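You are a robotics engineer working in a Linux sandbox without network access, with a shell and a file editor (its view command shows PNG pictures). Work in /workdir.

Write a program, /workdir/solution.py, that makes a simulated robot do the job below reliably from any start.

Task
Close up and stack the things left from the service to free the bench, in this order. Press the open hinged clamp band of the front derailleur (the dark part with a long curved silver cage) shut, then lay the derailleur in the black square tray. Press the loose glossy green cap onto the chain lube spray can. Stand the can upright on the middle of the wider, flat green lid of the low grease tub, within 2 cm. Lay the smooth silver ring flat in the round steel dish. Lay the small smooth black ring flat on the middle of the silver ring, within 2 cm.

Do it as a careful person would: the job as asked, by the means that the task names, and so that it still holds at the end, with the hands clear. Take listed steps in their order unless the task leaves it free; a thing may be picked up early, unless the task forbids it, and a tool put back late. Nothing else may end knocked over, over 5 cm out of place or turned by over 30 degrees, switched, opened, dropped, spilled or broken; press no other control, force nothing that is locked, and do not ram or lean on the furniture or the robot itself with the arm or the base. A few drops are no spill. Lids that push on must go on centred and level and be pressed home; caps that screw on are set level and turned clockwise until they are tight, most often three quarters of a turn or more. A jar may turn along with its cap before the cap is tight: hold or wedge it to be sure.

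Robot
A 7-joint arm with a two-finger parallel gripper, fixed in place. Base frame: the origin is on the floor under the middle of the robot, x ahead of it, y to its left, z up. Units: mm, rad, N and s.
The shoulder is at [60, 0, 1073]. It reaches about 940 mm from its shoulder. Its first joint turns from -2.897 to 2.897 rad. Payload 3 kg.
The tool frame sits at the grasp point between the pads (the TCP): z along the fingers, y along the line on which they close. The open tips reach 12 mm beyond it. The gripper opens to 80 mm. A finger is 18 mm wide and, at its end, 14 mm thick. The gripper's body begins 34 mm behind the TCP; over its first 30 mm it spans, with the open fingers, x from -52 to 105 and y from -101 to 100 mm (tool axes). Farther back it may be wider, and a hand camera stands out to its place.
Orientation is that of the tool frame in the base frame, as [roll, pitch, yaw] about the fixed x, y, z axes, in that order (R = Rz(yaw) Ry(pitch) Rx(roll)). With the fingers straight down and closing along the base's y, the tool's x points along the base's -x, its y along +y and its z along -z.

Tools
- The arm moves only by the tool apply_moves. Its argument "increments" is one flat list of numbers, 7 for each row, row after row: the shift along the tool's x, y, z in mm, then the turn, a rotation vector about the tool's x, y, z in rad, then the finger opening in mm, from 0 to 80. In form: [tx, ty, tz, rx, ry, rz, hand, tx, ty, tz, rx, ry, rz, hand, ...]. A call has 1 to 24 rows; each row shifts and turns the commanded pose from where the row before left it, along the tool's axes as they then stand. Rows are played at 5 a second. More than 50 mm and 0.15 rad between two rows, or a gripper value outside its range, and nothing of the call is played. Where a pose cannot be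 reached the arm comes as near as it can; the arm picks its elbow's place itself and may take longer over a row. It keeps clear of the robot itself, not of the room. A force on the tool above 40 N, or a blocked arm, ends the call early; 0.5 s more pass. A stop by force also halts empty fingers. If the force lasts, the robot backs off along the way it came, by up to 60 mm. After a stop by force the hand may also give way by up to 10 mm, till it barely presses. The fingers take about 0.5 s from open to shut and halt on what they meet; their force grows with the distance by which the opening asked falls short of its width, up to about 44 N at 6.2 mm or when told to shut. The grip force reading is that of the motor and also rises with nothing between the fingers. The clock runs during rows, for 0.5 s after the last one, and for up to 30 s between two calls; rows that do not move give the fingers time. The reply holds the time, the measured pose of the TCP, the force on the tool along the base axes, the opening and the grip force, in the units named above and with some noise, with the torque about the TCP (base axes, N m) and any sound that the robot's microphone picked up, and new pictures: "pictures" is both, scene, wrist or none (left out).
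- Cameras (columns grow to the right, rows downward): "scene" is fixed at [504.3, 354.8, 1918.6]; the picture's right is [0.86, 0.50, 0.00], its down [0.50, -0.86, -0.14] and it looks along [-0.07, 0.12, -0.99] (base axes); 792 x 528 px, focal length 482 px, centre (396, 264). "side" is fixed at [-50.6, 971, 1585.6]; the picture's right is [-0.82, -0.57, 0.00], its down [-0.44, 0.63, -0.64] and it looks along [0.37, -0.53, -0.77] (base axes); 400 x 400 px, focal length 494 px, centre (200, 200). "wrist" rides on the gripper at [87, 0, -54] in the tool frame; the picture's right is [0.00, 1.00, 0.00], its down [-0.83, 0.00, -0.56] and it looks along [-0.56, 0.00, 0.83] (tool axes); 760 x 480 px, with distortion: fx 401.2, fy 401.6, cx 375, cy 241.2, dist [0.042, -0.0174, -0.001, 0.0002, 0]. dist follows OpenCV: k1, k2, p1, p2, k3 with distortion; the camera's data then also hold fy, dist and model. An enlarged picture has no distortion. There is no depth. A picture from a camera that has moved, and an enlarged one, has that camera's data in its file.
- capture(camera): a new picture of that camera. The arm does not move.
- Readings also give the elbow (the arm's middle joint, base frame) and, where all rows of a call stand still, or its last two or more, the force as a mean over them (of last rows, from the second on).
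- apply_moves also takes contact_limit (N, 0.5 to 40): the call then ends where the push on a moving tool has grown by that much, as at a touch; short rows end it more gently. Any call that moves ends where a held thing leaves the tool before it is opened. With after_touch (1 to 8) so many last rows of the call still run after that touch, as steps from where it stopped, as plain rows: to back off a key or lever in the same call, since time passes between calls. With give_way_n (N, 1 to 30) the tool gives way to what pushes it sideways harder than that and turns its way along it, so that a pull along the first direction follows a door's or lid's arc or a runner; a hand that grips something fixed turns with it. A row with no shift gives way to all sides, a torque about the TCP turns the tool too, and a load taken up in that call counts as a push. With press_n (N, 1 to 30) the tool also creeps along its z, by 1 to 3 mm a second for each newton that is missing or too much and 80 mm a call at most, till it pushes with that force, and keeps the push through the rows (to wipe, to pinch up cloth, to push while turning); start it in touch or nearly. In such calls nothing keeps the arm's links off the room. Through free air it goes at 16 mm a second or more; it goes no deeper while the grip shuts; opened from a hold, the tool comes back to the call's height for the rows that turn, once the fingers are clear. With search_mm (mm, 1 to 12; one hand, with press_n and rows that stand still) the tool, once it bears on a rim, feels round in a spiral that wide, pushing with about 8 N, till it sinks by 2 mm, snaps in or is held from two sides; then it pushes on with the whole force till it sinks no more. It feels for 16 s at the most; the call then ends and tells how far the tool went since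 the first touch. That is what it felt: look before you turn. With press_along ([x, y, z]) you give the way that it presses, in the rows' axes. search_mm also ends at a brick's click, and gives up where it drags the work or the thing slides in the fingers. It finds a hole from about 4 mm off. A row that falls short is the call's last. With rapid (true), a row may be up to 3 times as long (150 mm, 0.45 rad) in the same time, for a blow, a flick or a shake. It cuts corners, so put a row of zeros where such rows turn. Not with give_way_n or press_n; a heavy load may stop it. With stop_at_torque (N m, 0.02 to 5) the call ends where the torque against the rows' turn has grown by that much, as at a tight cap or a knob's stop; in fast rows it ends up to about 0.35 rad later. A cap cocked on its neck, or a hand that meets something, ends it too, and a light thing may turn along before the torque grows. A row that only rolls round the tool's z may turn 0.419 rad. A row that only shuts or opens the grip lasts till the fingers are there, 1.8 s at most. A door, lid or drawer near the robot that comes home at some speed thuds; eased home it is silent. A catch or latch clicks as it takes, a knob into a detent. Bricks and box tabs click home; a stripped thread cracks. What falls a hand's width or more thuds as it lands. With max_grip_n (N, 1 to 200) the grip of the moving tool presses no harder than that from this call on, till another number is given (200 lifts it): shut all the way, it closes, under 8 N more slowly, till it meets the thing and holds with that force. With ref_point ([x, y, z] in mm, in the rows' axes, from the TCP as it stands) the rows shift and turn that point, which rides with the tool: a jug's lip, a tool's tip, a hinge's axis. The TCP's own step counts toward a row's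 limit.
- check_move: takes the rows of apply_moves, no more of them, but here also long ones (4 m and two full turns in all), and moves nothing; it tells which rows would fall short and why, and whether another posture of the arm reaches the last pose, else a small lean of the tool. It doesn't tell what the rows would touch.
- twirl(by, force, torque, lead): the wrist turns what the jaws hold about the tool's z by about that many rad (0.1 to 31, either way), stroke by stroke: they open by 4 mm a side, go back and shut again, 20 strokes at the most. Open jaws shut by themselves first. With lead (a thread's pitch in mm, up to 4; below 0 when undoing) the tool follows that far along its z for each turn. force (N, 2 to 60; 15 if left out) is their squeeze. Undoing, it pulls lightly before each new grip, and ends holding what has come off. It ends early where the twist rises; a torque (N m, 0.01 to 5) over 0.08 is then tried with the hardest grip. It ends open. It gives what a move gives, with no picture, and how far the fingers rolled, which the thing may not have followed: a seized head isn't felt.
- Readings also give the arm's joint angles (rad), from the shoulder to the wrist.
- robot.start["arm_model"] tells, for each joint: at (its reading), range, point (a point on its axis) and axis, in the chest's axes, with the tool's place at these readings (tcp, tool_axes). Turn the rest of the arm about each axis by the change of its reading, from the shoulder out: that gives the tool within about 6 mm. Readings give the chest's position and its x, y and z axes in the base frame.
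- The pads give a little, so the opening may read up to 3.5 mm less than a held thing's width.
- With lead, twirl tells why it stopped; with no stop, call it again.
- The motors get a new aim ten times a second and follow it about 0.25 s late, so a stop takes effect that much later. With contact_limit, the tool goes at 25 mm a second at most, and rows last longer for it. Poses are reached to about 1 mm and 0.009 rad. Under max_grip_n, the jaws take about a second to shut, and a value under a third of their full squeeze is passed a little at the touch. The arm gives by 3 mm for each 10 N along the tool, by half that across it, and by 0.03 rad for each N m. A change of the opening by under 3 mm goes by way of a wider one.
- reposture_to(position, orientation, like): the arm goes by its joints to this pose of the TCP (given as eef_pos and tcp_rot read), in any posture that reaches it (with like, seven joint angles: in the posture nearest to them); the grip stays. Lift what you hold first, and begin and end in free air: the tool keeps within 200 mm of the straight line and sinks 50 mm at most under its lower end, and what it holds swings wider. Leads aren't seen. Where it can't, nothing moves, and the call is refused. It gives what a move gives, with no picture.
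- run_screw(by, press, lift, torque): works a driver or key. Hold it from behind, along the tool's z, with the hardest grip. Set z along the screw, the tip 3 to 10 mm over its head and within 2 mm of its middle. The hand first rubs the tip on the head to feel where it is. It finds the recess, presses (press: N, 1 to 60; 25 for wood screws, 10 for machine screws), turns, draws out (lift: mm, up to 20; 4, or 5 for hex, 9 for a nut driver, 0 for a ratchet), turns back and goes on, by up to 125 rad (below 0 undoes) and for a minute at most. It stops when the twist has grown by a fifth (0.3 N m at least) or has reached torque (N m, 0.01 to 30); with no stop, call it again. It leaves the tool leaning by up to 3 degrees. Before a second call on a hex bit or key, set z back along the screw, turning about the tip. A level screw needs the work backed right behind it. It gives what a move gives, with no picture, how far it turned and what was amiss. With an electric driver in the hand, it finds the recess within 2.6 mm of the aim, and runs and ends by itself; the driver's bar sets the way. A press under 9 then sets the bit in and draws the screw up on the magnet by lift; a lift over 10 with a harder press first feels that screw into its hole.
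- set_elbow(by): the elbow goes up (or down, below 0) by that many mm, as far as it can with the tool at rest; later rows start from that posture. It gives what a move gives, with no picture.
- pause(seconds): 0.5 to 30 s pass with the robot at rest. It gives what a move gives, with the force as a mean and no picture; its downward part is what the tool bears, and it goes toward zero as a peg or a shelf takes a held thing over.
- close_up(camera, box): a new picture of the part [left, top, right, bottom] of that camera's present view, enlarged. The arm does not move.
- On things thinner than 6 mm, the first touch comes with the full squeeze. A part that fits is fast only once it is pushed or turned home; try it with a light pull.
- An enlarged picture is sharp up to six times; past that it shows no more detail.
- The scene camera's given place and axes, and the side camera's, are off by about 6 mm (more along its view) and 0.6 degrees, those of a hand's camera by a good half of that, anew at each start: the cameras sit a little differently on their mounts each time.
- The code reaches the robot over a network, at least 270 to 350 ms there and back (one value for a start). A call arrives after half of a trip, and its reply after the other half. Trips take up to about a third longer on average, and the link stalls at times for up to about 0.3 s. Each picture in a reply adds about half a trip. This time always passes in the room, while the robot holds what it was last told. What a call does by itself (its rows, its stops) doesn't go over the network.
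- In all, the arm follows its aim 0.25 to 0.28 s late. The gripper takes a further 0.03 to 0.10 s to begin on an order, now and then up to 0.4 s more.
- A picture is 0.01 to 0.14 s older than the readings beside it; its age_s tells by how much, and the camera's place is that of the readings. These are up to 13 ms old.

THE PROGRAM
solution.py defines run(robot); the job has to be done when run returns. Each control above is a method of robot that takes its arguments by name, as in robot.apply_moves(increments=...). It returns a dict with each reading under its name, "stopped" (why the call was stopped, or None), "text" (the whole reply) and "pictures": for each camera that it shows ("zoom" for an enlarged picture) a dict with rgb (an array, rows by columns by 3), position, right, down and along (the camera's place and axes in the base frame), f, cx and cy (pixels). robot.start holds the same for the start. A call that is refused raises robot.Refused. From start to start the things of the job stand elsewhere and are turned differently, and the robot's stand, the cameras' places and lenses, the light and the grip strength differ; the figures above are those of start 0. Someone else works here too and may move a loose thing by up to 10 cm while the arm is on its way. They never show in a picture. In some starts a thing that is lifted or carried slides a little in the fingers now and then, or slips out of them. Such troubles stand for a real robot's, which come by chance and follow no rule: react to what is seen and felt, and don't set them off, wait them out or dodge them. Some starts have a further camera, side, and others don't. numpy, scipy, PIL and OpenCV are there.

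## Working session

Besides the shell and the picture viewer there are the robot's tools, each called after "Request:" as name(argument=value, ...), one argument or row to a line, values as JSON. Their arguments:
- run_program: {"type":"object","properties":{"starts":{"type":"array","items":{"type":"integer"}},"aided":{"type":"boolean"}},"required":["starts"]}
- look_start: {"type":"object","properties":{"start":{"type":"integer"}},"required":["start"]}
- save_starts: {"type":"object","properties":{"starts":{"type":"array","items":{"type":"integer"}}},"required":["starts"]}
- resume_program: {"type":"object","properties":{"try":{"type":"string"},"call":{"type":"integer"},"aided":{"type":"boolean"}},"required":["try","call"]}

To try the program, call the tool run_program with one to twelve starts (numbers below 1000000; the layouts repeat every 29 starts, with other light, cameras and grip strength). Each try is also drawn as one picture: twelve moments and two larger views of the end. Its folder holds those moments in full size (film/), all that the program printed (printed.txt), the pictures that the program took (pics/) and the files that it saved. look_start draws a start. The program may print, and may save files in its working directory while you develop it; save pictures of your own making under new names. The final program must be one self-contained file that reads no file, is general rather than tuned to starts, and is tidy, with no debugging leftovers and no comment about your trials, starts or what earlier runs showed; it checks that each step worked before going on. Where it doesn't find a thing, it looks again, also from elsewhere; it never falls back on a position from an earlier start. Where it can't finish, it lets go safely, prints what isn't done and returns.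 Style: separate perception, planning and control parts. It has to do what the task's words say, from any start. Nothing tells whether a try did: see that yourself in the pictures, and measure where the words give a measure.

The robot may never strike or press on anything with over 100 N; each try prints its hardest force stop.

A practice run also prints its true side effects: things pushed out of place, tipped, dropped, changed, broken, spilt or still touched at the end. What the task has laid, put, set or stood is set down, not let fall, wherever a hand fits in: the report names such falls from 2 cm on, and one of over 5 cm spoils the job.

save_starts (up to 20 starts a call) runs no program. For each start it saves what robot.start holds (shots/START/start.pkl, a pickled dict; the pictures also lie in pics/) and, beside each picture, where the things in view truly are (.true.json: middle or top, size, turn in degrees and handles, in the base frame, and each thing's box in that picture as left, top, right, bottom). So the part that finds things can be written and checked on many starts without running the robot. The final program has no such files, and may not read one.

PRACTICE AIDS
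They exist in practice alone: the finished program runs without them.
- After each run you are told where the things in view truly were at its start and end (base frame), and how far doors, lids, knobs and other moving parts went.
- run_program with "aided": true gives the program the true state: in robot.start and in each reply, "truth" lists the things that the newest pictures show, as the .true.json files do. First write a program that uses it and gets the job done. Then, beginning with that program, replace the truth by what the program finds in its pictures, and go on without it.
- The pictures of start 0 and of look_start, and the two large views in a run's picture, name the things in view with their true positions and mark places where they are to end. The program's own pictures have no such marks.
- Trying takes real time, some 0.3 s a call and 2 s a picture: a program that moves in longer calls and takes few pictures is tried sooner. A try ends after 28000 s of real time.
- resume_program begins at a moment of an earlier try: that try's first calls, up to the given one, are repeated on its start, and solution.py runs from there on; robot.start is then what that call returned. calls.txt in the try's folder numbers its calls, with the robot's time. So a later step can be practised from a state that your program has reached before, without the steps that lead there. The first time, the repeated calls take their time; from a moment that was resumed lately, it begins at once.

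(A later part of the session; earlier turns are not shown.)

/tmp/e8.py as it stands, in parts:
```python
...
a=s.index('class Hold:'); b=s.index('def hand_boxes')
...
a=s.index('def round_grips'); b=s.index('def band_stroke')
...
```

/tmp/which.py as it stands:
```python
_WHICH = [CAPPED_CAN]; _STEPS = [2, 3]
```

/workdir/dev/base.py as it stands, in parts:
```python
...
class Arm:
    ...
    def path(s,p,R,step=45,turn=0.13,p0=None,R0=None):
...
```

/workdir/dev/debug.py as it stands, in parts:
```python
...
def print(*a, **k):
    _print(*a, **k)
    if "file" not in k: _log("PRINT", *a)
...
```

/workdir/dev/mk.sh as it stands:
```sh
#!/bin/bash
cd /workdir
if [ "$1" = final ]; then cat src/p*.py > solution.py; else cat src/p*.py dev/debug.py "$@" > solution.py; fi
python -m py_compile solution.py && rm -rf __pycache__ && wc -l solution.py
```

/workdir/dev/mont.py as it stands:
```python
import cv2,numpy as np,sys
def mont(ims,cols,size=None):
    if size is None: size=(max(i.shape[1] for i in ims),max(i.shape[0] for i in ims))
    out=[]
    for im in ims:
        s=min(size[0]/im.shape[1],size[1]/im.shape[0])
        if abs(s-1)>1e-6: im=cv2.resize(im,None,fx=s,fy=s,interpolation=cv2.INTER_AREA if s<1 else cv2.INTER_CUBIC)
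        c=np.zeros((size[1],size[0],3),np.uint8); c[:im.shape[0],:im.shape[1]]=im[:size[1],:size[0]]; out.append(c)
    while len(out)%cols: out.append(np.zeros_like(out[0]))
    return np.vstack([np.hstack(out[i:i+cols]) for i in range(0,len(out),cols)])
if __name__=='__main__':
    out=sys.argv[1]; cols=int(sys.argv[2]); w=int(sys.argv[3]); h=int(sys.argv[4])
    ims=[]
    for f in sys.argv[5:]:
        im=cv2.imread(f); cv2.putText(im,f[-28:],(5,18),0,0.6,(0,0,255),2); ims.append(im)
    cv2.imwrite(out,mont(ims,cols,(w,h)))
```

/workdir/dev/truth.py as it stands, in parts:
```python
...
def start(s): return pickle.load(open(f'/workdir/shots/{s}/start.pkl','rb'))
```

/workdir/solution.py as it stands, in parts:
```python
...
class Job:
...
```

Request:
run_program(
  starts=[100,101,102,103,104,105],
)

```text
start 100: the program ran to its end; ended at 475 s after 209 calls; force stops 0; side effects: none; picture: runs/034_start100/film.png
truly, at the start (base frame, mm): derailleur clamp band middle [514.0, 440.0, 798.0], turned to 100.0 degrees (shut 0.0, open 100.0); front derailleur middle [558.0, 445.0, 778.0], turned -45.0 degrees; gear tray top [753.0, 405.0, 763.0], turned -43.0 degrees; chain lube can middle [92.0, 771.0, 841.0], turned 29.0 degrees; grease tub lid middle [237.0, 817.0, 802.0], turned -45.0 degrees; headset cup middle [523.0, 559.0, 766.0], turned 39.0 degrees; parts dish top [362.0, 657.0, 774.0], turned -19.0 degrees; headset spacer middle [474.0, 477.0, 765.0], turned 13.0 degrees; derailleur cage middle [572.0, 411.0, 802.0], slid to -0.0 (shut 0.0, open 12.0); derailleur cable arm middle [639.0, 481.0, 798.0], turned to -0.0 degrees (shut 0.0, open 25.0); jockey wheel middle [677.0, 386.0, 767.0], turned 57.0 degrees
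truly, at the end (base frame, mm): derailleur clamp band middle [735.0, 413.0, 790.0], turned to -0.0 degrees (shut 0.0, open 100.0); front derailleur middle [761.0, 421.0, 782.0], turned 17.0 degrees; gear tray top [753.0, 406.0, 763.0], turned -43.0 degrees; chain lube can middle [236.0, 817.0, 890.0], turned 74.0 degrees; grease tub lid middle [237.0, 817.0, 802.0], turned -45.0 degrees; headset cup middle [363.0, 658.0, 780.0], turned 54.0 degrees; parts dish top [362.0, 657.0, 774.0], turned -19.0 degrees; headset spacer middle [363.0, 658.0, 791.0], turned 28.0 degrees; lid middle [236.0, 817.0, 962.0], turned 0.0 degrees; grease tub middle [237.0, 817.0, 782.0], turned -45.0 degrees; steel parts dish middle [362.0, 657.0, 781.0], turned -19.0 degrees; tyre lever middle [343.0, 926.0, 764.0], turned 39.0 degrees; tyre lever middle [321.0, 956.0, 764.0], turned 46.0 degrees; left pedal middle [459.0, 785.0, 772.0], turned -33.0 degrees; bell lever middle [218.0, 1021.0, 777.0], turned to -0.0 degrees (shut 0.0, open 20.0); tyre lever middle [300.0, 987.0, 764.0], turned 53.0 degrees
truly, parts that move: derailleur clamp band turns from 0 (shut) to 100 (open) degrees: 100 at the start, -0 to 100 on the way, -0 at the end; derailleur cage slides from 0 (shut) to 12 (open) mm: -0 at the start, -0 to -0 on the way, -0 at the end; derailleur cable arm turns from 0 (shut) to 25 (open) degrees: -0 at the start, -0 to -0 on the way, -0 at the end; left pedal spindle turns from 0 (shut) to 360 (open) degrees: -0 at the start, -0 to -0 on the way, -0 at the end; bell lever turns from 0 (shut) to 20 (open) degrees: -0 at the start, -0 to -0 on the way, -0 at the end; kickstand foot slides from 0 (shut) to 40 (open) mm: 0 at the start, 0 to 0 on the way, 0 at the end; kickstand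 lock collar turns from 0 (shut) to 180 (open) degrees: -0 at the start, -0 to -0 on the way, -0 at the end; right pedal spindle turns from 0 (shut) to 360 (open) degrees: -0 at the start, -0 to -0 on the way, -0 at the end
All steps are done.

start 101: the program ran to its end; ended at 492 s after 208 calls; force stops 0; side effects: none; picture: runs/034_start101/film.png
truly, at the start (base frame, mm): derailleur clamp band middle [722.0, -79.0, 798.0], turned to 100.0 degrees (shut 0.0, open 100.0); front derailleur middle [683.0, -57.0, 778.0], turned 98.0 degrees; gear tray top [753.0, -237.0, 763.0], turned 89.0 degrees; chain lube can middle [527.0, 605.0, 841.0], turned -121.0 degrees; grease tub lid middle [695.0, 460.0, 802.0], turned -90.0 degrees; headset cup middle [533.0, -44.0, 766.0], turned -131.0 degrees; parts dish top [634.0, 269.0, 774.0], turned 107.0 degrees; headset spacer middle [592.0, 114.0, 765.0], turned 63.0 degrees; derailleur cable arm middle [598.0, -38.0, 798.0], turned to -0.0 degrees (shut 0.0, open 25.0)
truly, at the end (base frame, mm): derailleur clamp band middle [743.0, -242.0, 790.0], turned to 0.0 degrees (shut 0.0, open 100.0); front derailleur middle [717.0, -232.0, 782.0], turned 158.0 degrees; gear tray top [753.0, -237.0, 763.0], turned 89.0 degrees; chain lube can middle [696.0, 459.0, 890.0], turned -105.0 degrees; grease tub lid middle [695.0, 460.0, 802.0], turned -90.0 degrees; headset cup middle [635.0, 268.0, 780.0], turned -105.0 degrees; parts dish top [634.0, 269.0, 774.0], turned 107.0 degrees; headset spacer middle [635.0, 268.0, 791.0], turned 78.0 degrees; lid middle [696.0, 459.0, 962.0], turned -59.0 degrees; grease tub middle [695.0, 460.0, 782.0], turned -90.0 degrees; tyre lever middle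 [848.0, 462.0, 764.0], turned -6.0 degrees; steel parts dish middle [634.0, 269.0, 781.0], turned 107.0 degrees; tyre lever middle [854.0, 498.0, 764.0], turned 1.0 degrees; tyre lever middle [860.0, 535.0, 764.0], turned 8.0 degrees; bell lever middle [826.0, 617.0, 777.0], turned to -0.0 degrees (shut 0.0, open 20.0); left pedal middle [830.0, 280.0, 772.0], turned -78.0 degrees
truly, parts that move: derailleur clamp band turns from 0 (shut) to 100 (open) degrees: 100 at the start, -0 to 100 on the way, 0 at the end; derailleur cable arm turns from 0 (shut) to 25 (open) degrees: -0 at the start, -0 to -0 on the way, -0 at the end; derailleur cage slides from 0 (shut) to 12 (open) mm: -0 at the start, -0 to -0 on the way, -0 at the end; left pedal spindle turns from 0 (shut) to 360 (open) degrees: -0 at the start, -0 to -0 on the way, -0 at the end; right pedal spindle turns from 0 (shut) to 360 (open) degrees: -0 at the start, -0 to -0 on the way, -0 at the end; bell lever turns from 0 (shut) to 20 (open) degrees: -0 at the start, -0 to -0 on the way, -0 at the end; kickstand foot slides from 0 (shut) to 40 (open) mm: 0 at the start, 0 to 0 on the way, 0 at the end; kickstand lock collar turns from 0 (shut) to 180 (open) degrees: -0 at the start, -0 to -0 on the way, -0 at the end
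All steps are done.

start 102: the program ran to its end; ended at 621 s after 261 calls; force stops 1, the hardest at 40 N; side effects: none; picture: runs/034_start102/film.png
truly, at the start (base frame, mm): derailleur clamp band middle [556.0, -48.0, 798.0], turned to 100.0 degrees (shut 0.0, open 100.0); front derailleur middle [569.0, -90.0, 778.0], turned -125.0 degrees; gear tray top [655.0, -253.0, 763.0], turned -91.0 degrees; chain lube can middle [561.0, 649.0, 841.0], turned 159.0 degrees; grease tub lid middle [645.0, 410.0, 802.0], turned -90.0 degrees; headset cup middle [545.0, 10.0, 766.0], turned 169.0 degrees; parts dish top [539.0, 245.0, 774.0], turned -22.0 degrees; headset spacer middle [576.0, 89.0, 765.0], turned 155.0 degrees; derailleur cage middle [538.0, -109.0, 802.0], slid to -0.0 (shut 0.0, open 12.0); derailleur cable arm middle [618.0, -162.0, 798.0], turned to -0.0 degrees (shut 0.0, open 25.0); jockey wheel middle [590.0, -210.0, 767.0], turned 9.0 degrees; steel parts dish middle [539.0, 245.0, 781.0], turned -22.0 degrees
truly, at the end (base frame, mm): derailleur clamp band middle [679.0, -262.0, 790.0], turned to 0.7 degrees (shut 0.0, open 100.0); front derailleur middle [655.0, -248.0, 782.0], turned 149.0 degrees; gear tray top [655.0, -253.0, 763.0], turned -91.0 degrees; chain lube can middle [646.0, 410.0, 890.0], turned 144.0 degrees; grease tub lid middle [645.0, 410.0, 802.0], turned -90.0 degrees; headset cup middle [538.0, 245.0, 780.0], turned -161.0 degrees; parts dish top [539.0, 245.0, 774.0], turned -22.0 degrees; headset spacer middle [538.0, 245.0, 791.0], turned 168.0 degrees; lid middle [646.0, 410.0, 962.0], turned -30.0 degrees; grease tub middle [645.0, 410.0, 782.0], turned -90.0 degrees; tyre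 lever middle [798.0, 412.0, 764.0], turned -6.0 degrees; tyre lever middle [804.0, 448.0, 764.0], turned 1.0 degrees; tyre lever middle [810.0, 485.0, 764.0], turned 8.0 degrees; bell lever middle [776.0, 567.0, 777.0], turned to -0.0 degrees (shut 0.0, open 20.0); bicycle bell middle [824.0, 585.0, 782.0], turned -70.0 degrees; left pedal middle [780.0, 230.0, 772.0], turned -78.0 degrees
truly, parts that move: derailleur clamp band turns from 0 (shut) to 100 (open) degrees: 100 at the start, -0 to 100 on the way, 0.7 at the end; derailleur cage slides from 0 (shut) to 12 (open) mm: -0 at the start, -0 to -0 on the way, -0 at the end; derailleur cable arm turns from 0 (shut) to 25 (open) degrees: -0 at the start, -0 to -0 on the way, -0 at the end; left pedal spindle turns from 0 (shut) to 360 (open) degrees: -0 at the start, -0 to -0 on the way, -0 at the end; bell lever turns from 0 (shut) to 20 (open) degrees: -0 at the start, -0 to -0 on the way, -0 at the end; right pedal spindle turns from 0 (shut) to 360 (open) degrees: -0 at the start, -0 to -0 on the way, -0 at the end; kickstand foot slides from 0 (shut) to 40 (open) mm: 0 at the start, 0 to 0 on the way, 0 at the end; kickstand lock collar turns from 0 (shut) to 180 (open) degrees: -0 at the start, -0 to -0 on the way, -0 at the end
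lay the derailleur in the tray: stopped in row 1: the force on the tool passed its limit at 40 N (the readings are from after the stop); the commanded pose is now the measured one
All steps are done.

start 103: the program ran to its end; ended at 527 s after 221 calls; force stops 0; side effects: none; picture: runs/034_start103/film.png
truly, at the start (base frame, mm): derailleur clamp band middle [504.0, 368.0, 798.0], turned to 100.0 degrees (shut 0.0, open 100.0); front derailleur middle [544.0, 350.0, 778.0], turned -77.0 degrees; gear tray top [764.0, 284.0, 763.0], turned -145.0 degrees; chain lube can middle [86.0, 793.0, 841.0], turned -174.0 degrees; grease tub lid middle [202.0, 711.0, 802.0], turned -45.0 degrees; headset cup middle [483.0, 460.0, 766.0], turned 128.0 degrees; parts dish top [275.0, 544.0, 774.0], turned 105.0 degrees; headset spacer middle [420.0, 489.0, 765.0], turned -31.0 degrees; steel parts dish middle [275.0, 544.0, 781.0], turned 105.0 degrees; derailleur cage middle [538.0, 314.0, 802.0], slid to -0.0 (shut 0.0, open 12.0); lid middle [120.0, 601.0, 783.0], turned -45.0 degrees
truly, at the end (base frame, mm): derailleur clamp band middle [744.0, 270.0, 790.0], turned to 0.0 degrees (shut 0.0, open 100.0); front derailleur middle [771.0, 276.0, 782.0], turned 15.0 degrees; gear tray top [764.0, 284.0, 763.0], turned -145.0 degrees; chain lube can middle [204.0, 711.0, 890.0], turned 170.0 degrees; grease tub lid middle [202.0, 711.0, 802.0], turned -45.0 degrees; headset cup middle [275.0, 544.0, 780.0], turned 138.0 degrees; parts dish top [275.0, 544.0, 774.0], turned 105.0 degrees; headset spacer middle [274.0, 544.0, 791.0], turned -16.0 degrees; lid middle [204.0, 711.0, 962.0], turned -30.0 degrees; grease tub middle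 [202.0, 711.0, 782.0], turned -45.0 degrees; steel parts dish middle [275.0, 544.0, 781.0], turned 105.0 degrees; tyre lever middle [308.0, 820.0, 764.0], turned 39.0 degrees; tyre lever middle [286.0, 850.0, 764.0], turned 46.0 degrees; tyre lever middle [265.0, 880.0, 764.0], turned 53.0 degrees; left pedal middle [424.0, 679.0, 772.0], turned -33.0 degrees; bell lever middle [183.0, 915.0, 777.0], turned to -0.0 degrees (shut 0.0, open 20.0)
truly, parts that move: derailleur clamp band turns from 0 (shut) to 100 (open) degrees: 100 at the start, -0 to 100 on the way, 0 at the end; derailleur cage slides from 0 (shut) to 12 (open) mm: -0 at the start, -0 to -0 on the way, -0 at the end; left pedal spindle turns from 0 (shut) to 360 (open) degrees: -0 at the start, -0 to -0 on the way, -0 at the end; right pedal spindle turns from 0 (shut) to 360 (open) degrees: -0 at the start, -0 to -0 on the way, -0 at the end; bell lever turns from 0 (shut) to 20 (open) degrees: -0 at the start, -0 to -0 on the way, -0 at the end; derailleur cable arm turns from 0 (shut) to 25 (open) degrees: -0 at the start, -0 to -0 on the way, -0 at the end; kickstand foot slides from 0 (shut) to 40 (open) mm: 0 at the start, 0 to 0 on the way, 0 at the end; kickstand lock collar turns from 0 (shut) to 180 (open) degrees: -0 at the start, -0 to -0 on the way, -0 at the end
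All steps are done.

start 104: the program ran to its end; ended at 497 s after 211 calls; force stops 0; side effects: none; picture: runs/034_start104/film.png
truly, at the start (base frame, mm): derailleur clamp band middle [645.0, -97.0, 798.0], turned to 100.0 degrees (shut 0.0, open 100.0); front derailleur middle [619.0, -61.0, 778.0], turned 75.0 degrees; gear tray top [758.0, -247.0, 763.0], turned -171.0 degrees; chain lube can middle [507.0, 692.0, 841.0], turned 7.0 degrees; grease tub lid middle [645.0, 410.0, 802.0], turned -90.0 degrees; headset cup middle [466.0, 20.0, 766.0], turned -166.0 degrees; parts dish top [550.0, 260.0, 774.0], turned -95.0 degrees; headset spacer middle [467.0, 94.0, 765.0], turned -174.0 degrees; lid middle [510.0, 390.0, 783.0], turned -90.0 degrees
truly, at the end (base frame, mm): derailleur clamp band middle [748.0, -285.0, 790.0], turned to 0.1 degrees (shut 0.0, open 100.0); front derailleur middle [762.0, -261.0, 782.0], turned 59.0 degrees; gear tray top [758.0, -247.0, 763.0], turned -171.0 degrees; chain lube can middle [647.0, 412.0, 890.0], turned -23.0 degrees; grease tub lid middle [645.0, 410.0, 802.0], turned -90.0 degrees; headset cup middle [549.0, 260.0, 780.0], turned -136.0 degrees; parts dish top [550.0, 260.0, 774.0], turned -95.0 degrees; headset spacer middle [552.0, 256.0, 791.0], turned -144.0 degrees; lid middle [647.0, 412.0, 962.0], turned -30.0 degrees; grease tub middle [645.0, 410.0, 782.0], turned -90.0 degrees; tyre lever middle [798.0, 412.0, 764.0], turned -6.0 degrees; steel parts dish middle [550.0, 260.0, 781.0], turned -95.0 degrees; tyre lever middle [804.0, 449.0, 764.0], turned 1.0 degrees; left pedal middle [780.0, 230.0, 772.0], turned -78.0 degrees; tyre lever middle [810.0, 485.0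, 764.0], turned 8.0 degrees; bell lever middle [776.0, 568.0, 777.0], turned to -0.0 degrees (shut 0.0, open 20.0)
truly, parts that move: derailleur clamp band turns from 0 (shut) to 100 (open) degrees: 100 at the start, -0 to 100 on the way, 0.1 at the end; derailleur cable arm turns from 0 (shut) to 25 (open) degrees: -0 at the start, -0 to -0 on the way, -0 at the end; derailleur cage slides from 0 (shut) to 12 (open) mm: -0 at the start, -0 to -0 on the way, -0 at the end; left pedal spindle turns from 0 (shut) to 360 (open) degrees: -0 at the start, -0 to -0 on the way, -0 at the end; kickstand foot slides from 0 (shut) to 40 (open) mm: 0 at the start, 0 to 0 on the way, 0 at the end; bell lever turns from 0 (shut) to 20 (open) degrees: -0 at the start, -0 to -0 on the way, -0 at the end; lamp key slides from 0 (shut) to 2 (open) mm: -0 at the start, -0 to -0 on the way, -0 at the end; kickstand lock collar turns from 0 (shut) to 180 (open) degrees: -0 at the start, -0 to -0 on the way, -0 at the end
All steps are done.

start 105: the program ran to its end; ended at 473 s after 197 calls; force stops 0; side effects: none; picture: runs/034_start105/film.png
truly, at the start (base frame, mm): derailleur clamp band middle [622.0, -94.0, 798.0], turned to 100.0 degrees (shut 0.0, open 100.0); front derailleur middle [661.0, -72.0, 778.0], turned -23.0 degrees; gear tray top [708.0, -276.0, 763.0], turned -6.0 degrees; chain lube can middle [470.0, 571.0, 841.0], turned -88.0 degrees; grease tub lid middle [645.0, 410.0, 802.0], turned -90.0 degrees; headset cup middle [476.0, 66.0, 766.0], turned 44.0 degrees; parts dish top [605.0, 240.0, 774.0], turned -90.0 degrees; headset spacer middle [483.0, 270.0, 765.0], turned 31.0 degrees; derailleur cage middle [686.0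, -99.0, 802.0], slid to -0.0 (shut 0.0, open 12.0); derailleur cable arm middle [722.0, -9.0, 798.0], turned to -0.0 degrees (shut 0.0, open 25.0); steel parts dish middle [605.0, 240.0, 781.0], turned -90.0 degrees; 16-tooth sprocket middle [780.0, -10.0, 761.0], turned -90.0 degrees; worn brake pad middle [776.0, 107.0, 765.0], turned -100.0 degrees; left pedal spindle middle [792.0, 175.0, 772.0], turned to -0.0 degrees (shut 0.0, open 360.0); new brake pad middle [835.0, 106.0, 765.0], turned -91.0 degrees
truly, at the end (base frame, mm): derailleur clamp band middle [713.0, -254.0, 790.0], turned to 0.0 degrees (shut 0.0, open 100.0); front derailleur middle [696.0, -276.0, 782.0], turned -127.0 degrees; gear tray top [709.0, -276.0, 763.0], turned -6.0 degrees; chain lube can middle [644.0, 411.0, 890.0], turned -104.0 degrees; grease tub lid middle [645.0, 410.0, 802.0], turned -90.0 degrees; headset cup middle [606.0, 240.0, 780.0], turned 44.0 degrees; parts dish top [605.0, 240.0, 774.0], turned -90.0 degrees; headset spacer middle [606.0, 239.0, 791.0], turned 16.0 degrees; lid middle [644.0, 411.0, 962.0], turned -91.0 degrees; grease tub middle [645.0, 410.0, 782.0], turned -90.0 degrees; steel parts dish middle [605.0, 240.0, 781.0], turned -90.0 degrees; tyre lever middle [798.0, 412.0, 764.0], turned -6.0 degrees; tyre lever middle [804.0, 449.0, 764.0], turned 1.0 degrees; bell lever middle [776.0, 568.0, 777.0], turned to -0.0 degrees (shut 0.0, open 20.0); tyre lever middle [810.0, 485.0, 764.0], turned 8.0 degrees; bicycle bell middle [824.0, 585.0, 782.0], turned -70.0 degrees
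truly, parts that move: derailleur clamp band turns from 0 (shut) to 100 (open) degrees: 100 at the start, -0 to 100 on the way, 0 at the end; derailleur cage slides from 0 (shut) to 12 (open) mm: -0 at the start, -0 to -0 on the way, -0 at the end; derailleur cable arm turns from 0 (shut) to 25 (open) degrees: -0 at the start, -0 to -0 on the way, -0 at the end; left pedal spindle turns from 0 (shut) to 360 (open) degrees: -0 at the start, -0 to -0 on the way, -0 at the end; bell lever turns from 0 (shut) to 20 (open) degrees: -0 at the start, -0 to -0 on the way, -0 at the end; kickstand foot slides from 0 (shut) to 40 (open) mm: 0 at the start, 0 to 0 on the way, 0 at the end; kickstand lock collar turns from 0 (shut) to 180 (open) degrees: -0 at the start, -0 to -0 on the way, -0 at the end
All steps are done.
```

```bash
cd /workdir && ls runs/034_start102 runs/034_start102/pics | head -70 | tr '\n' ' '; echo; grep -n "40 N\|stopped" runs/034_start102/calls.txt | head; sed -n 55,125p runs/034_start102/calls.txt | cut -c1-200
```

```text
runs/034_start102: calls.txt film film.png pics printed.txt solution.py  runs/034_start102/pics: 000_scene.json 000_scene.png 000_side.json 000_side.png 000_wrist.json 000_wrist.png 005_wrist.json 005_wrist.png 009_wrist.json 009_wrist.png 014_wrist.json 014_wrist.png 019_wrist.json 019_wrist.png 024_wrist.json 024_wrist.png 025_scene.json 025_scene.png 026_side.json 026_side.png 035_scene.json 035_scene.png 036_side.json 036_side.png 049_wrist.json 049_wrist.png 053_wrist.json 053_wrist.png 058_wrist.json 058_wrist.png 062_wrist.json 062_wrist.png 066_wrist.json 066_wrist.png 069_wrist.json 069_wrist.png 074_wrist.json 074_wrist.png 077_wrist.json 077_wrist.png 081_wrist.json 081_wrist.png 096_wrist.json 096_wrist.png 099_wrist.json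 099_wrist.png 103_wrist.json 103_wrist.png 108_wrist.json 108_wrist.png 121_wrist.json 121_wrist.png 125_wrist.json 125_wrist.png 128_wrist.json 128_wrist.png 133_wrist.json 133_wrist.png 144_wrist.json 144_wrist.png 159_wrist.json 
55 145.8 s capture
56 150.3 s apply_moves
57 152.4 s reposture_to
58 153.4 s apply_moves
59 153.8 s capture
60 156.8 s apply_moves
61 157.8 s apply_moves
62 158.2 s capture
63 167.2 s apply_moves
64 169.9 s apply_moves
65 170.2 s capture
66 176.7 s apply_moves
67 177.7 s apply_moves
68 179.0 s apply_moves
69 184.0 s apply_moves
70 185.8 s apply_moves
71 187.5 s apply_moves
72 191.6 s apply_moves
73 193.1 s apply_moves
74 195.3 s apply_moves
75 197.8 s apply_moves
76 198.9 s apply_moves
77 199.3 s capture
78 204.9 s apply_moves
79 206.0 s apply_moves
80 206.4 s capture
81 210.1 s apply_moves
82 211.1 s apply_moves
83 211.5 s capture
84 222.4 s apply_moves
85 226.7 s apply_moves
86 229.6 s apply_moves
87 229.9 s capture
88 236.4 s apply_moves
89 237.5 s apply_moves
90 240.5 s apply_moves
91 241.6 s apply_moves
92 244.5 s pause
93 245.9 s apply_moves
94 248.9 s apply_moves
95 254.8 s apply_moves
96 259.7 s apply_moves
97 260.8 s apply_moves
98 261.1 s capture
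99 267.5 s apply_moves
100 268.6 s apply_moves
101 268.9 s capture
102 273.0 s apply_moves
103 274.0 s apply_moves
104 274.3 s capture
105 284.8 s apply_moves
106 289.1 s apply_moves
107 291.9 s apply_moves
108 292.3 s capture
109 298.5 s apply_moves
110 299.5 s apply_moves
111 300.6 s apply_moves
112 303.5 s apply_moves
113 305.3 s apply_moves
114 307.4 s apply_moves
115 310.6 s apply_moves
116 314.9 s apply_moves
117 315.9 s apply_moves
118 316.2 s capture
119 317.9 s apply_moves
120 320.2 s apply_moves
121 321.3 s apply_moves
122 322.3 s apply_moves
123 328.3 s apply_moves
124 330.0 s apply_moves
125 332.1 s apply_moves
```

View /workdir/runs/034_start102/film.png

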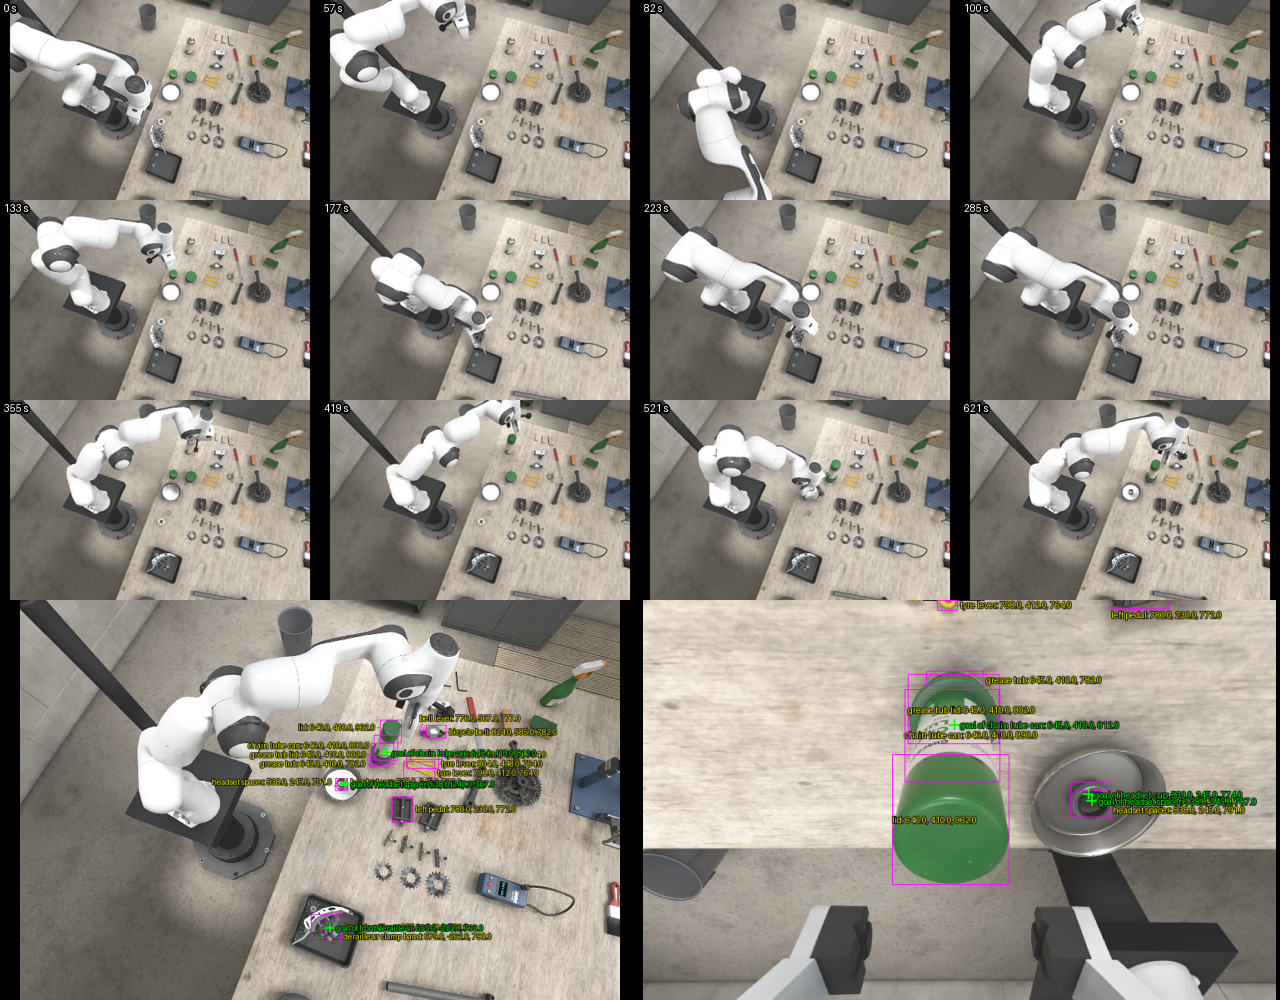

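```bash
cd /workdir && cp solution.py /tmp/final_v1.py && cat > dev/x_steps.py <<'E'

_init = Job.__init__
def _init2(job, robot):
    _init(job, robot); job.steps = [job.steps[k] for k in _STEPS]
Job.__init__ = _init2
E
echo '_STEPS = [0, 1]' > /tmp/which.py && dev/mk.sh dev/x_steps.py /tmp/which.py
python - <<'E'
import sys; sys.path.insert(0,'/workdir/dev')
from mont import *
import glob
fs=sorted(glob.glob('/workdir/runs/034_start102/pics/*wrist.png'))
print([f[-13:-10] for f in fs])
cv2.imwrite('/workdir/view/m1.png',mont([cv2.imread(f'/workdir/runs/034_start102/pics/{n}_wrist.png') for n in ('103','108','121','133')],2))
E
```

```text
1922 solution.py
['000', '005', '009', '014', '019', '024', '049', '053', '058', '062', '066', '069', '074', '077', '081', '096', '099', '103', '108', '121', '125', '128', '133', '144', '159', '165', '168', '171', '181', '200', '203', '206', '210', '220', '233', '238', '243', '253', '262', '266', '271', '280', '289', '294', '299']
```

Request:
run_program(
  starts=[102],
  aided=true,
)

```text
start 102: the program ran to its end; ended at 284 s after 112 calls; force stops 0; side effects: none; picture: runs/035_start102/film.png
truly, at the start (base frame, mm): derailleur clamp band middle [556.0, -48.0, 798.0], turned to 100.0 degrees (shut 0.0, open 100.0); front derailleur middle [569.0, -90.0, 778.0], turned -125.0 degrees; gear tray top [655.0, -253.0, 763.0], turned -91.0 degrees; chain lube can middle [561.0, 649.0, 841.0], turned 159.0 degrees; grease tub lid middle [645.0, 410.0, 802.0], turned -90.0 degrees; headset cup middle [545.0, 10.0, 766.0], turned 169.0 degrees; parts dish top [539.0, 245.0, 774.0], turned -22.0 degrees; headset spacer middle [576.0, 89.0, 765.0], turned 155.0 degrees; derailleur cage middle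 [538.0, -109.0, 802.0], slid to -0.0 (shut 0.0, open 12.0); derailleur cable arm middle [618.0, -162.0, 798.0], turned to -0.0 degrees (shut 0.0, open 25.0); jockey wheel middle [590.0, -210.0, 767.0], turned 9.0 degrees; steel parts dish middle [539.0, 245.0, 781.0], turned -22.0 degrees
truly, at the end (base frame, mm): derailleur clamp band middle [679.0, -262.0, 790.0], turned to 0.1 degrees (shut 0.0, open 100.0); front derailleur middle [655.0, -248.0, 782.0], turned 149.0 degrees; gear tray top [655.0, -253.0, 763.0], turned -91.0 degrees; chain lube can middle [561.0, 649.0, 841.0], turned 159.0 degrees; grease tub lid middle [645.0, 410.0, 802.0], turned -90.0 degrees; headset cup middle [545.0, 10.0, 766.0], turned 169.0 degrees; parts dish top [539.0, 245.0, 774.0], turned -22.0 degrees; headset spacer middle [576.0, 89.0, 765.0], turned 155.0 degrees; derailleur cable arm middle [586.0, -302.0, 802.0], turned to -0.0 degrees (shut 0.0, open 25.0); derailleur cage middle [634.0, -218.0, 806.0], slid to -0.0 (shut 0.0, open 12.0); jockey wheel middle [595.0, -280.0, 767.0], turned 29.0 degrees; gear tray middle [655.0, -253.0, 777.0], turned -91.0 degrees; jockey wheel middle [590.0, -210.0, 767.0], turned 9.0 degrees; saddle middle [729.0, -520.0, 793.0], turned -167.0 degrees; kickstand foot middle [909.0, -405.0, 771.0], slid to 0.0 (shut 0.0, open 40.0); kickstand lock collar middle [912.0, -405.0, 771.0], turned to -0.0 degrees (shut 0.0, open 180.0)
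truly, parts that move: derailleur clamp band turns from 0 (shut) to 100 (open) degrees: 100 at the start, -0 to 100 on the way, 0.1 at the end; derailleur cage slides from 0 (shut) to 12 (open) mm: -0 at the start, -0 to -0 on the way, -0 at the end; derailleur cable arm turns from 0 (shut) to 25 (open) degrees: -0 at the start, -0 to -0 on the way, -0 at the end; left pedal spindle turns from 0 (shut) to 360 (open) degrees: -0 at the start, -0 to -0 on the way, -0 at the end; bell lever turns from 0 (shut) to 20 (open) degrees: -0 at the start, -0 to -0 on the way, -0 at the end; right pedal spindle turns from 0 (shut) to 360 (open) degrees: -0 at the start, -0 to -0 on the way, -0 at the end; kickstand foot slides from 0 (shut) to 40 (open) mm: 0 at the start, 0 to 0 on the way, 0 at the end; kickstand lock collar turns from 0 (shut) to 180 (open) degrees: -0 at the start, -0 to -0 on the way, -0 at the end
All steps are done.
```

View /workdir/view/m1.png

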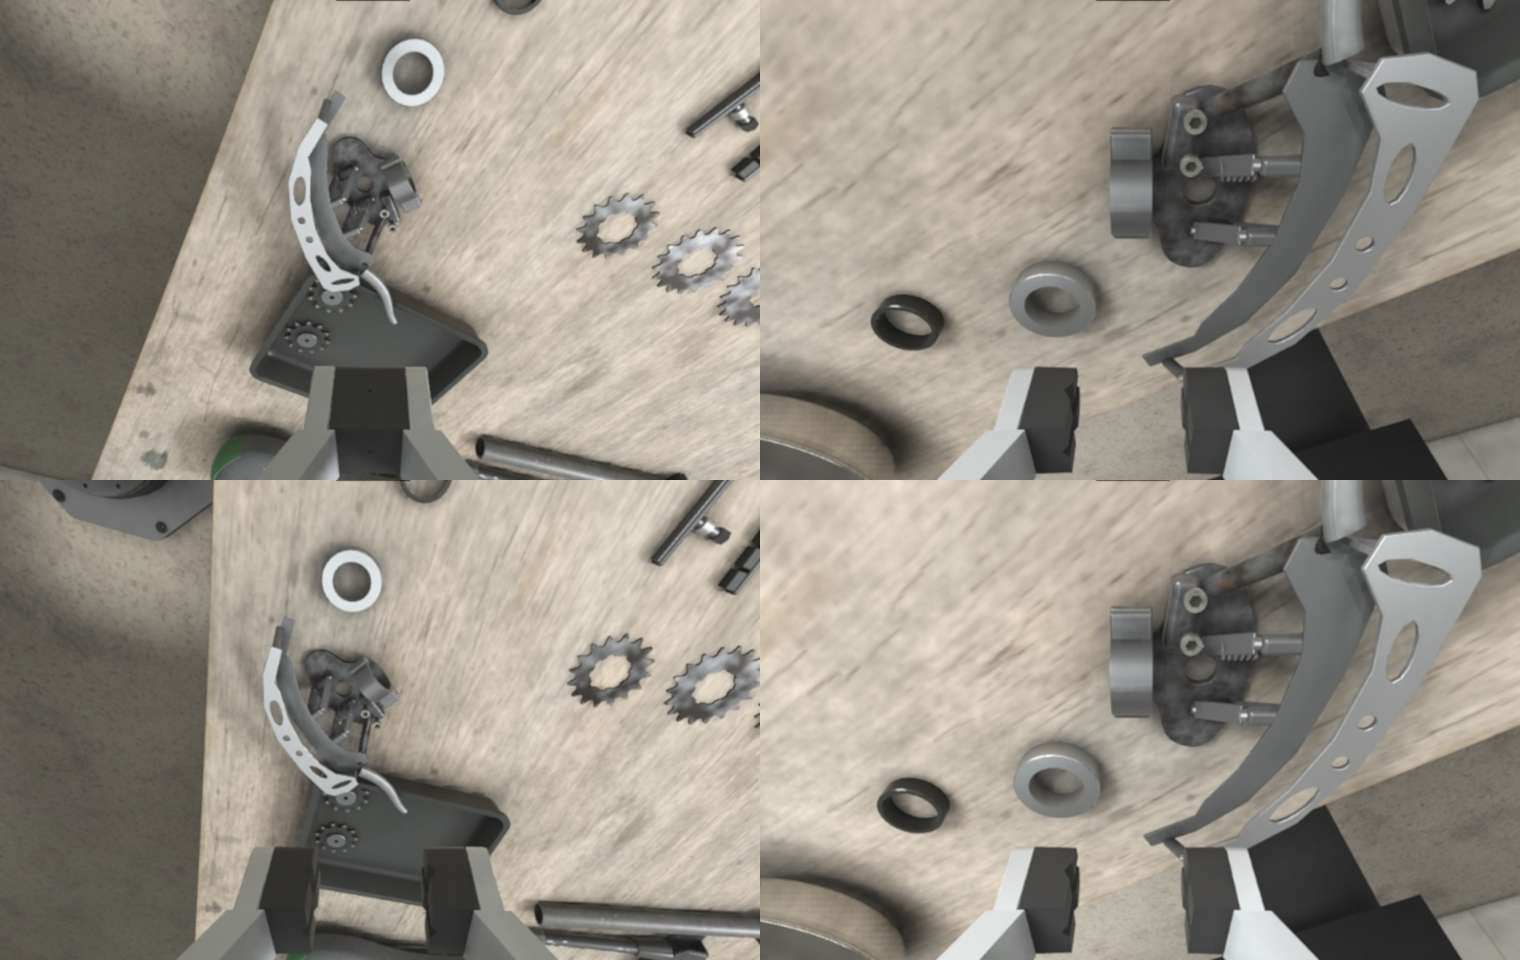

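```bash
cd /workdir && cat > solution.py <<'E'
def run(robot):
    print(robot.start["text"][:900])
    robot.capture(camera="wrist")
    r = robot.apply_moves(increments=[0,0,0,0,0,0,0]*3, pictures="wrist")
    print(r["text"][:900])
    print([t for t in r.get("truth",[]) if "derail" in t["name"]])
E
grep -A8 "seen derailleur" runs/035_start102/log.txt | sed 's/q \[[^]]*\]//' | cut -c1-170 | tail -42 | head -24
```

```text
  131 #70 apply 20 15.0 t184 [594.0 -74.2 807.0] F [0.6 -1.1 0.9] op 0.0   
  131       band truth 7.8
  132 #71 apply  4  t186 [594.1 -74.9 816.7] F [-0.3 0.0 1.0] op 0.0   
  132 #72 apply  4 7.0 t187 [582.0 -64.4 816.8] F [0.6 0.6 0.5] op 0.0   
  134 #73 apply 21 10.0 t192 [580.8 -65.5 806.9] F [-1.6 1.0 2.2] op 0.0  touch 
  134       band truth -0.0
--
  141    seen derailleur [568.8 -88.8 759.8] yaw -123 tilt 0 match 0.87 share 1.00 err [0.8 0.2]
  141    band 0
  141    plan 0.05 [603.23 -0.30 1024.81 0.00 0.00 1.01]
  142 #79 apply  8  t205 [633.9 -178.4 1024.5] F [0.1 -0.2 -0.4] op 0.0   
  143 #80 apply  1  t207 [635.8 -179.3 1024.6] F [0.1 -0.2 0.7] op 0.0   
  144 #81 capture wrist eef [635.8 -179.3 1024.6]
  145    seen black tray [654.9 -252.8 759.8] yaw 89 tilt 0 match 0.84 share 1.00 err [-0.1 0.2]
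  145    plan 0.00 [475.14 -0.05 1024.81 0.00 0.00 0.99]
  146 #82 apply  8  t211 [533.9 -27.7 1024.6] F [0.9 0.4 -0.9] op 0.0   
--
  150    seen derailleur [568.7 -88.2 759.8] yaw -123 tilt 0 match 0.87 share 1.00 err [0.7 0.8]
  150    plan 0.87 [515.00 -0.11 783.81 0.00 0.00 -2.67]
  151    plan 1.15 [671.09 -0.43 787.31 0.00 0.00 -0.07]
  151    plan 0.29 [515.00 -0.11 783.81 0.00 0.00 0.47]
  153    plan 2.08 [646.34 -0.35 787.31 0.00 0.00 0.19]
  153    plan 0.87 [515.00 -0.11 783.81 0.00 0.00 -2.67]
  156 #85 apply 24  t224 [558.5 -44.3 1025.3] F [0.2 -0.6 0.1] op 26.0   
```

Request:
resume_program(
  try="runs/034_start102",
  call=90,
  aided=true,
)

```text
start 102: the program ran to its end; ended at 239 s after 2 calls; force stops 0; side effects: front mech is still touched; mech clamp is still touched; picture: runs/036_start102/film.png
truly, at the start (base frame, mm): derailleur clamp band middle [556.0, -48.0, 798.0], turned to 100.0 degrees (shut 0.0, open 100.0); front derailleur middle [569.0, -90.0, 778.0], turned -125.0 degrees; gear tray top [655.0, -253.0, 763.0], turned -91.0 degrees; chain lube can middle [561.0, 649.0, 841.0], turned 159.0 degrees; grease tub lid middle [645.0, 410.0, 802.0], turned -90.0 degrees; headset cup middle [545.0, 10.0, 766.0], turned 169.0 degrees; parts dish top [539.0, 245.0, 774.0], turned -22.0 degrees; headset spacer middle [576.0, 89.0, 765.0], turned 155.0 degrees; derailleur cage middle [538.0, -109.0, 802.0], slid to -0.0 (shut 0.0, open 12.0); derailleur cable arm middle [618.0, -162.0, 798.0], turned to -0.0 degrees (shut 0.0, open 25.0); jockey wheel middle [590.0, -210.0, 767.0], turned 9.0 degrees; steel parts dish middle [539.0, 245.0, 781.0], turned -22.0 degrees
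truly, at the end (base frame, mm): derailleur clamp band middle [584.0, -65.0, 786.0], turned to 0.1 degrees (shut 0.0, open 100.0); front derailleur middle [569.0, -87.0, 778.0], turned -124.0 degrees; gear tray top [655.0, -253.0, 763.0], turned -91.0 degrees; chain lube can middle [561.0, 649.0, 841.0], turned 159.0 degrees; grease tub lid middle [645.0, 410.0, 802.0], turned -90.0 degrees; headset cup middle [545.0, 10.0, 766.0], turned 169.0 degrees; parts dish top [539.0, 245.0, 774.0], turned -22.0 degrees; headset spacer middle [576.0, 89.0, 765.0], turned 155.0 degrees; derailleur cage middle [538.0, -107.0, 802.0], slid to -0.0 (shut 0.0, open 12.0); derailleur cable arm middle [619.0, -160.0, 798.0], turned to -0.0 degrees (shut 0.0, open 25.0); jockey wheel middle [590.0, -210.0, 767.0], turned 9.0 degrees; gear tray middle [655.0, -253.0, 777.0], turned -91.0 degrees; 16-tooth sprocket middle [780.0, -10.0, 761.0], turned -90.0 degrees; jockey wheel middle [594.0, -280.0, 767.0], turned 29.0 degrees; worn brake pad middle [776.0, 107.0, 765.0], turned -100.0 degrees; new brake pad middle [835.0, 106.0, 765.0], turned -91.0 degrees
truly, parts that move: derailleur clamp band turns from 0 (shut) to 100 (open) degrees: 100 at the start, -0 to 100 on the way, 0.1 at the end; derailleur cage slides from 0 (shut) to 12 (open) mm: -0 at the start, -0 to -0 on the way, -0 at the end; derailleur cable arm turns from 0 (shut) to 25 (open) degrees: -0 at the start, -0 to -0 on the way, -0 at the end; left pedal spindle turns from 0 (shut) to 360 (open) degrees: -0 at the start, -0 to -0 on the way, -0 at the end; bell lever turns from 0 (shut) to 20 (open) degrees: -0 at the start, -0 to -0 on the way, -0 at the end; kickstand foot slides from 0 (shut) to 40 (open)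 mm: 0 at the start, 0 to 0 on the way, 0 at the end; right pedal spindle turns from 0 (shut) to 360 (open) degrees: -0 at the start, -0 to -0 on the way, -0 at the end
time_s: 236.9
eef_pos: [574.4, -57.8, 782.8]
tcp_rot: [3.14, 0.0, -0.578]
force: [0.3, 0.4, 0.5]
torque: [-0.03, 0.03, -0.04]
opening: 25.8
gripper_force: 0.1
joint angles: [-0.14, 0.463, 0.024, 2.311, -0.037, 0.368, -2.648]
elbow: [270.3, -28.9, 1318.1]
joints allow a turn about the tool's z of: [5.411, -1.745]
chest position: [-0.2, -0.0, 1073.2]
chest axes: [[1.0, 0.0, 0.0], [0.0, 1.0, 0.0], [0.0, 0.0, 1.0]]
time_s: 239.1
eef_pos: [574.2, -57.8, 783.0]
tcp_rot: [-3.137, -0.005, -0.578]
force: [0.1, -0.6, -0.2]
mean force: [-0.38, -0.04, -0.03]
torque: [-0.03, -0.01, 0.0]
opening: 16.0
gripper_force: 38.0
joint angles: [-0.147, 0.461, 0.03, 2.318, -0.031, 0.356, -2.653]
elbow: [272.7, -29.3, 1320.1]
joints allow a turn about the tool's z of: [5.411, -1.745]
chest position: [-0.2, -0.0, 1073.2]
chest axes: [[1.0, 0.0, 0.0], [0.0, 1.0, 0.0], [0.0, 0.0, 1.0]]
[{'name': 'derailleur clamp band', 'centre': [584.0, -65.0, 786.0], 'handles': [[599.0, -75.0, 781.0]], 'moves': 'turns', 'axis': [-0.56, -0.83, 0.0], 'pivot': [566.0, -52.0, 777.0], 'now': 0.1, 'shut_open': [0.0, 100.0]}, {'name': 'front derailleur', 'centre': [569.0, -87.0, 778.0], 'size': [71.0, 106.0, 37.0], 'yaw': -124.0, 'tilt': 0, 'foot_top_z': [760.0, 797.0]}, {'name': 'derailleur cage', 'centre': [538.0, -107.0, 802.0], 'handles': [[534.0, -128.0, 812.0]], 'moves': 'slides', 'axis': [0.0, 0.0, 1.0], 'now': -0.0, 'shut_open': [0.0, 12.0]}, {'name': 'derailleur cable arm', 'centre': [619.0, -160.0, 798.0], 'handles': [[636.0, -174.0, 798.0]], 'moves': 'turns', 'axis': [0.0, 0.0, 1.0], 'pivot': [591.0, -145.0, 798.0], 'now': -0.0, 'shut_open': [0.0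, 25.0]}]
```

```bash
cd /workdir && cat > solution.py <<'E'
import numpy as np
from scipy.spatial.transform import Rotation
def run(robot):
    rng=np.random.default_rng(1); r=robot.start; z0=783.8; out=open("probe.txt","w")
    def go(d,hand,**k):
        return robot.apply_moves(increments=[*(np.array(d)/2),0,0,0,hand]*2,**k)
    for mode in ("fast","soft"):
        stops=0
        for i in range(70):
            r=robot.apply_moves(increments=[0,0,0,0,0,0,26]*2)
            dy=rng.uniform(0.5,3)*(-1)**i; dz=r["eef_pos"][2]-(z0+rng.uniform(-1.8,1.0))
            r=go([0,dy,dz],26); p=r["eef_pos"]
            if mode=="soft":
                r=robot.apply_moves(increments=[0,0,0,0,0,0,0]*3,max_grip_n=7); a=(r["stopped"],r["opening"],r["time_s"])
                r=robot.apply_moves(increments=[0,0,0,0,0,0,0]*3,max_grip_n=200)
            else:
                r=robot.apply_moves(increments=[0,0,0,0,0,0,0]*3); a=(None,)
            stops+=bool(r["stopped"] or a[0])
            print(mode,i,"dy %.1f"%dy,p,r["force"],r["opening"],r["gripper_force"],r["time_s"],a,r["stopped"],file=out,flush=True)
        print(mode,stops)
E
```

```text
(no output)
```

Request:
resume_program(
  try="runs/034_start102",
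  call=90,
)

```text
start 102: the program ran to its end; ended at 996 s after 490 calls; force stops 0; side effects: front mech is still touched; mech clamp is still touched; picture: runs/037_start102/film.png
truly, at the start (base frame, mm): derailleur clamp band middle [556.0, -48.0, 798.0], turned to 100.0 degrees (shut 0.0, open 100.0); front derailleur middle [569.0, -90.0, 778.0], turned -125.0 degrees; gear tray top [655.0, -253.0, 763.0], turned -91.0 degrees; chain lube can middle [561.0, 649.0, 841.0], turned 159.0 degrees; grease tub lid middle [645.0, 410.0, 802.0], turned -90.0 degrees; headset cup middle [545.0, 10.0, 766.0], turned 169.0 degrees; parts dish top [539.0, 245.0, 774.0], turned -22.0 degrees; headset spacer middle [576.0, 89.0, 765.0], turned 155.0 degrees; derailleur cage middle [538.0, -109.0, 802.0], slid to -0.0 (shut 0.0, open 12.0); derailleur cable arm middle [618.0, -162.0, 798.0], turned to -0.0 degrees (shut 0.0, open 25.0); jockey wheel middle [590.0, -210.0, 767.0], turned 9.0 degrees; steel parts dish middle [539.0, 245.0, 781.0], turned -22.0 degrees
truly, at the end (base frame, mm): derailleur clamp band middle [586.0, -69.0, 786.0], turned to 0.2 degrees (shut 0.0, open 100.0); front derailleur middle [571.0, -91.0, 778.0], turned -123.0 degrees; gear tray top [655.0, -253.0, 763.0], turned -91.0 degrees; chain lube can middle [561.0, 649.0, 841.0], turned 159.0 degrees; grease tub lid middle [645.0, 410.0, 802.0], turned -90.0 degrees; headset cup middle [545.0, 10.0, 766.0], turned 169.0 degrees; parts dish top [539.0, 245.0, 774.0], turned -22.0 degrees; headset spacer middle [576.0, 89.0, 765.0], turned 155.0 degrees; derailleur cage middle [540.0, -112.0, 802.0], slid to -0.0 (shut 0.0, open 12.0); derailleur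 cable arm middle [622.0, -163.0, 798.0], turned to -0.0 degrees (shut 0.0, open 25.0); jockey wheel middle [590.0, -210.0, 767.0], turned 9.0 degrees; gear tray middle [655.0, -253.0, 777.0], turned -91.0 degrees; 16-tooth sprocket middle [780.0, -10.0, 761.0], turned -90.0 degrees; jockey wheel middle [594.0, -280.0, 767.0], turned 29.0 degrees; worn brake pad middle [776.0, 107.0, 765.0], turned -100.0 degrees; new brake pad middle [835.0, 106.0, 765.0], turned -91.0 degrees
truly, parts that move: derailleur clamp band turns from 0 (shut) to 100 (open) degrees: 100 at the start, -0 to 100 on the way, 0.2 at the end; derailleur cage slides from 0 (shut) to 12 (open) mm: -0 at the start, -0 to -0 on the way, -0 at the end; derailleur cable arm turns from 0 (shut) to 25 (open) degrees: -0 at the start, -0 to -0 on the way, -0 at the end
fast 0
soft 0
```

```bash
cd /workdir && d=$(ls -d runs/037*); grep "stopped" $d/probe.txt | cut -c1-200 | head -20; echo; awk 'NR%7==0' $d/probe.txt | cut -c1-160
```

```text
fast 6 dy 1.3 [573.7, -58.9, 784.3] [0.8, 0.1, 0.7] 16.1 37.7 267.9 (None,) None
fast 13 dy -1.9 [573.0, -59.3, 783.3] [0.0, 0.3, 0.5] 15.9 38.5 299.0 (None,) None
fast 20 dy 2.1 [573.7, -59.6, 784.8] [-0.1, 0.3, -0.1] 15.7 38.3 329.5 (None,) None
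fast 27 dy -1.0 [574.0, -56.7, 782.8] [-0.5, -0.9, 0.4] 16.0 38.6 361.3 (None,) None
fast 34 dy 2.5 [572.6, -60.6, 784.3] [0.3, -0.1, 0.5] 16.0 37.5 391.8 (None,) None
fast 41 dy -2.4 [573.2, -59.3, 782.6] [0.1, 0.2, 0.8] 15.9 37.5 422.4 (None,) None
fast 48 dy 0.8 [572.3, -58.7, 784.0] [0.0, 0.3, -0.2] 16.0 38.6 452.7 (None,) None
fast 55 dy -1.1 [572.4, -60.6, 783.4] [-0.2, -0.8, 0.4] 15.7 37.7 483.3 (None,) None
fast 62 dy 1.6 [572.4, -59.2, 783.3] [0.3, 0.0, -0.2] 16.1 38.2 513.8 (None,) None
fast 69 dy -2.2 [573.1, -59.4, 783.3] [0.2, -0.4, -0.5] 15.9 37.8 544.6 (None,) None
soft 6 dy 1.2 [572.5, -59.7, 784.7] [-0.2, 0.1, 0.0] 15.8 37.8 589.2 (None, 15.9, 587.8) None
soft 13 dy -1.5 [572.9, -58.1, 785.3] [-0.1, -0.9, 0.1] 15.8 37.7 634.0 (None, 15.9, 632.5) None
soft 20 dy 2.4 [573.1, -58.3, 782.5] [0.6, -0.1, -1.0] 15.9 37.9 678.9 (None, 16.0, 677.4) None
soft 27 dy -0.6 [574.2, -56.4, 782.6] [-0.2, -0.5, -0.1] 15.8 37.8 723.2 (None, 15.9, 721.7) None
soft 34 dy 2.5 [573.4, -58.8, 782.9] [-0.1, -0.2, 0.1] 15.8 38.2 769.1 (None, 15.9, 767.6) None
soft 41 dy -0.9 [574.4, -56.7, 783.8] [0.4, -0.8, -0.1] 16.1 37.7 814.5 (None, 16.2, 813.0) None
soft 48 dy 2.2 [573.8, -56.3, 784.5] [0.4, -0.4, -0.5] 15.9 38.2 860.0 (None, 16.0, 858.5) None
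soft 55 dy -2.0 [576.0, -54.5, 782.0] [0.2, 0.0, -0.5] 15.5 37.8 905.0 (None, 15.8, 903.5) None
soft 62 dy 2.6 [574.3, -57.3, 782.9] [0.4, -0.3, -0.1] 15.7 37.7 950.9 (None, 15.8, 949.4) None
soft 69 dy -0.8 [572.4, -59.5, 781.8] [0.6, -0.5, -0.2] 15.9 38.2 995.8 (None, 16.0, 994.3) None
```

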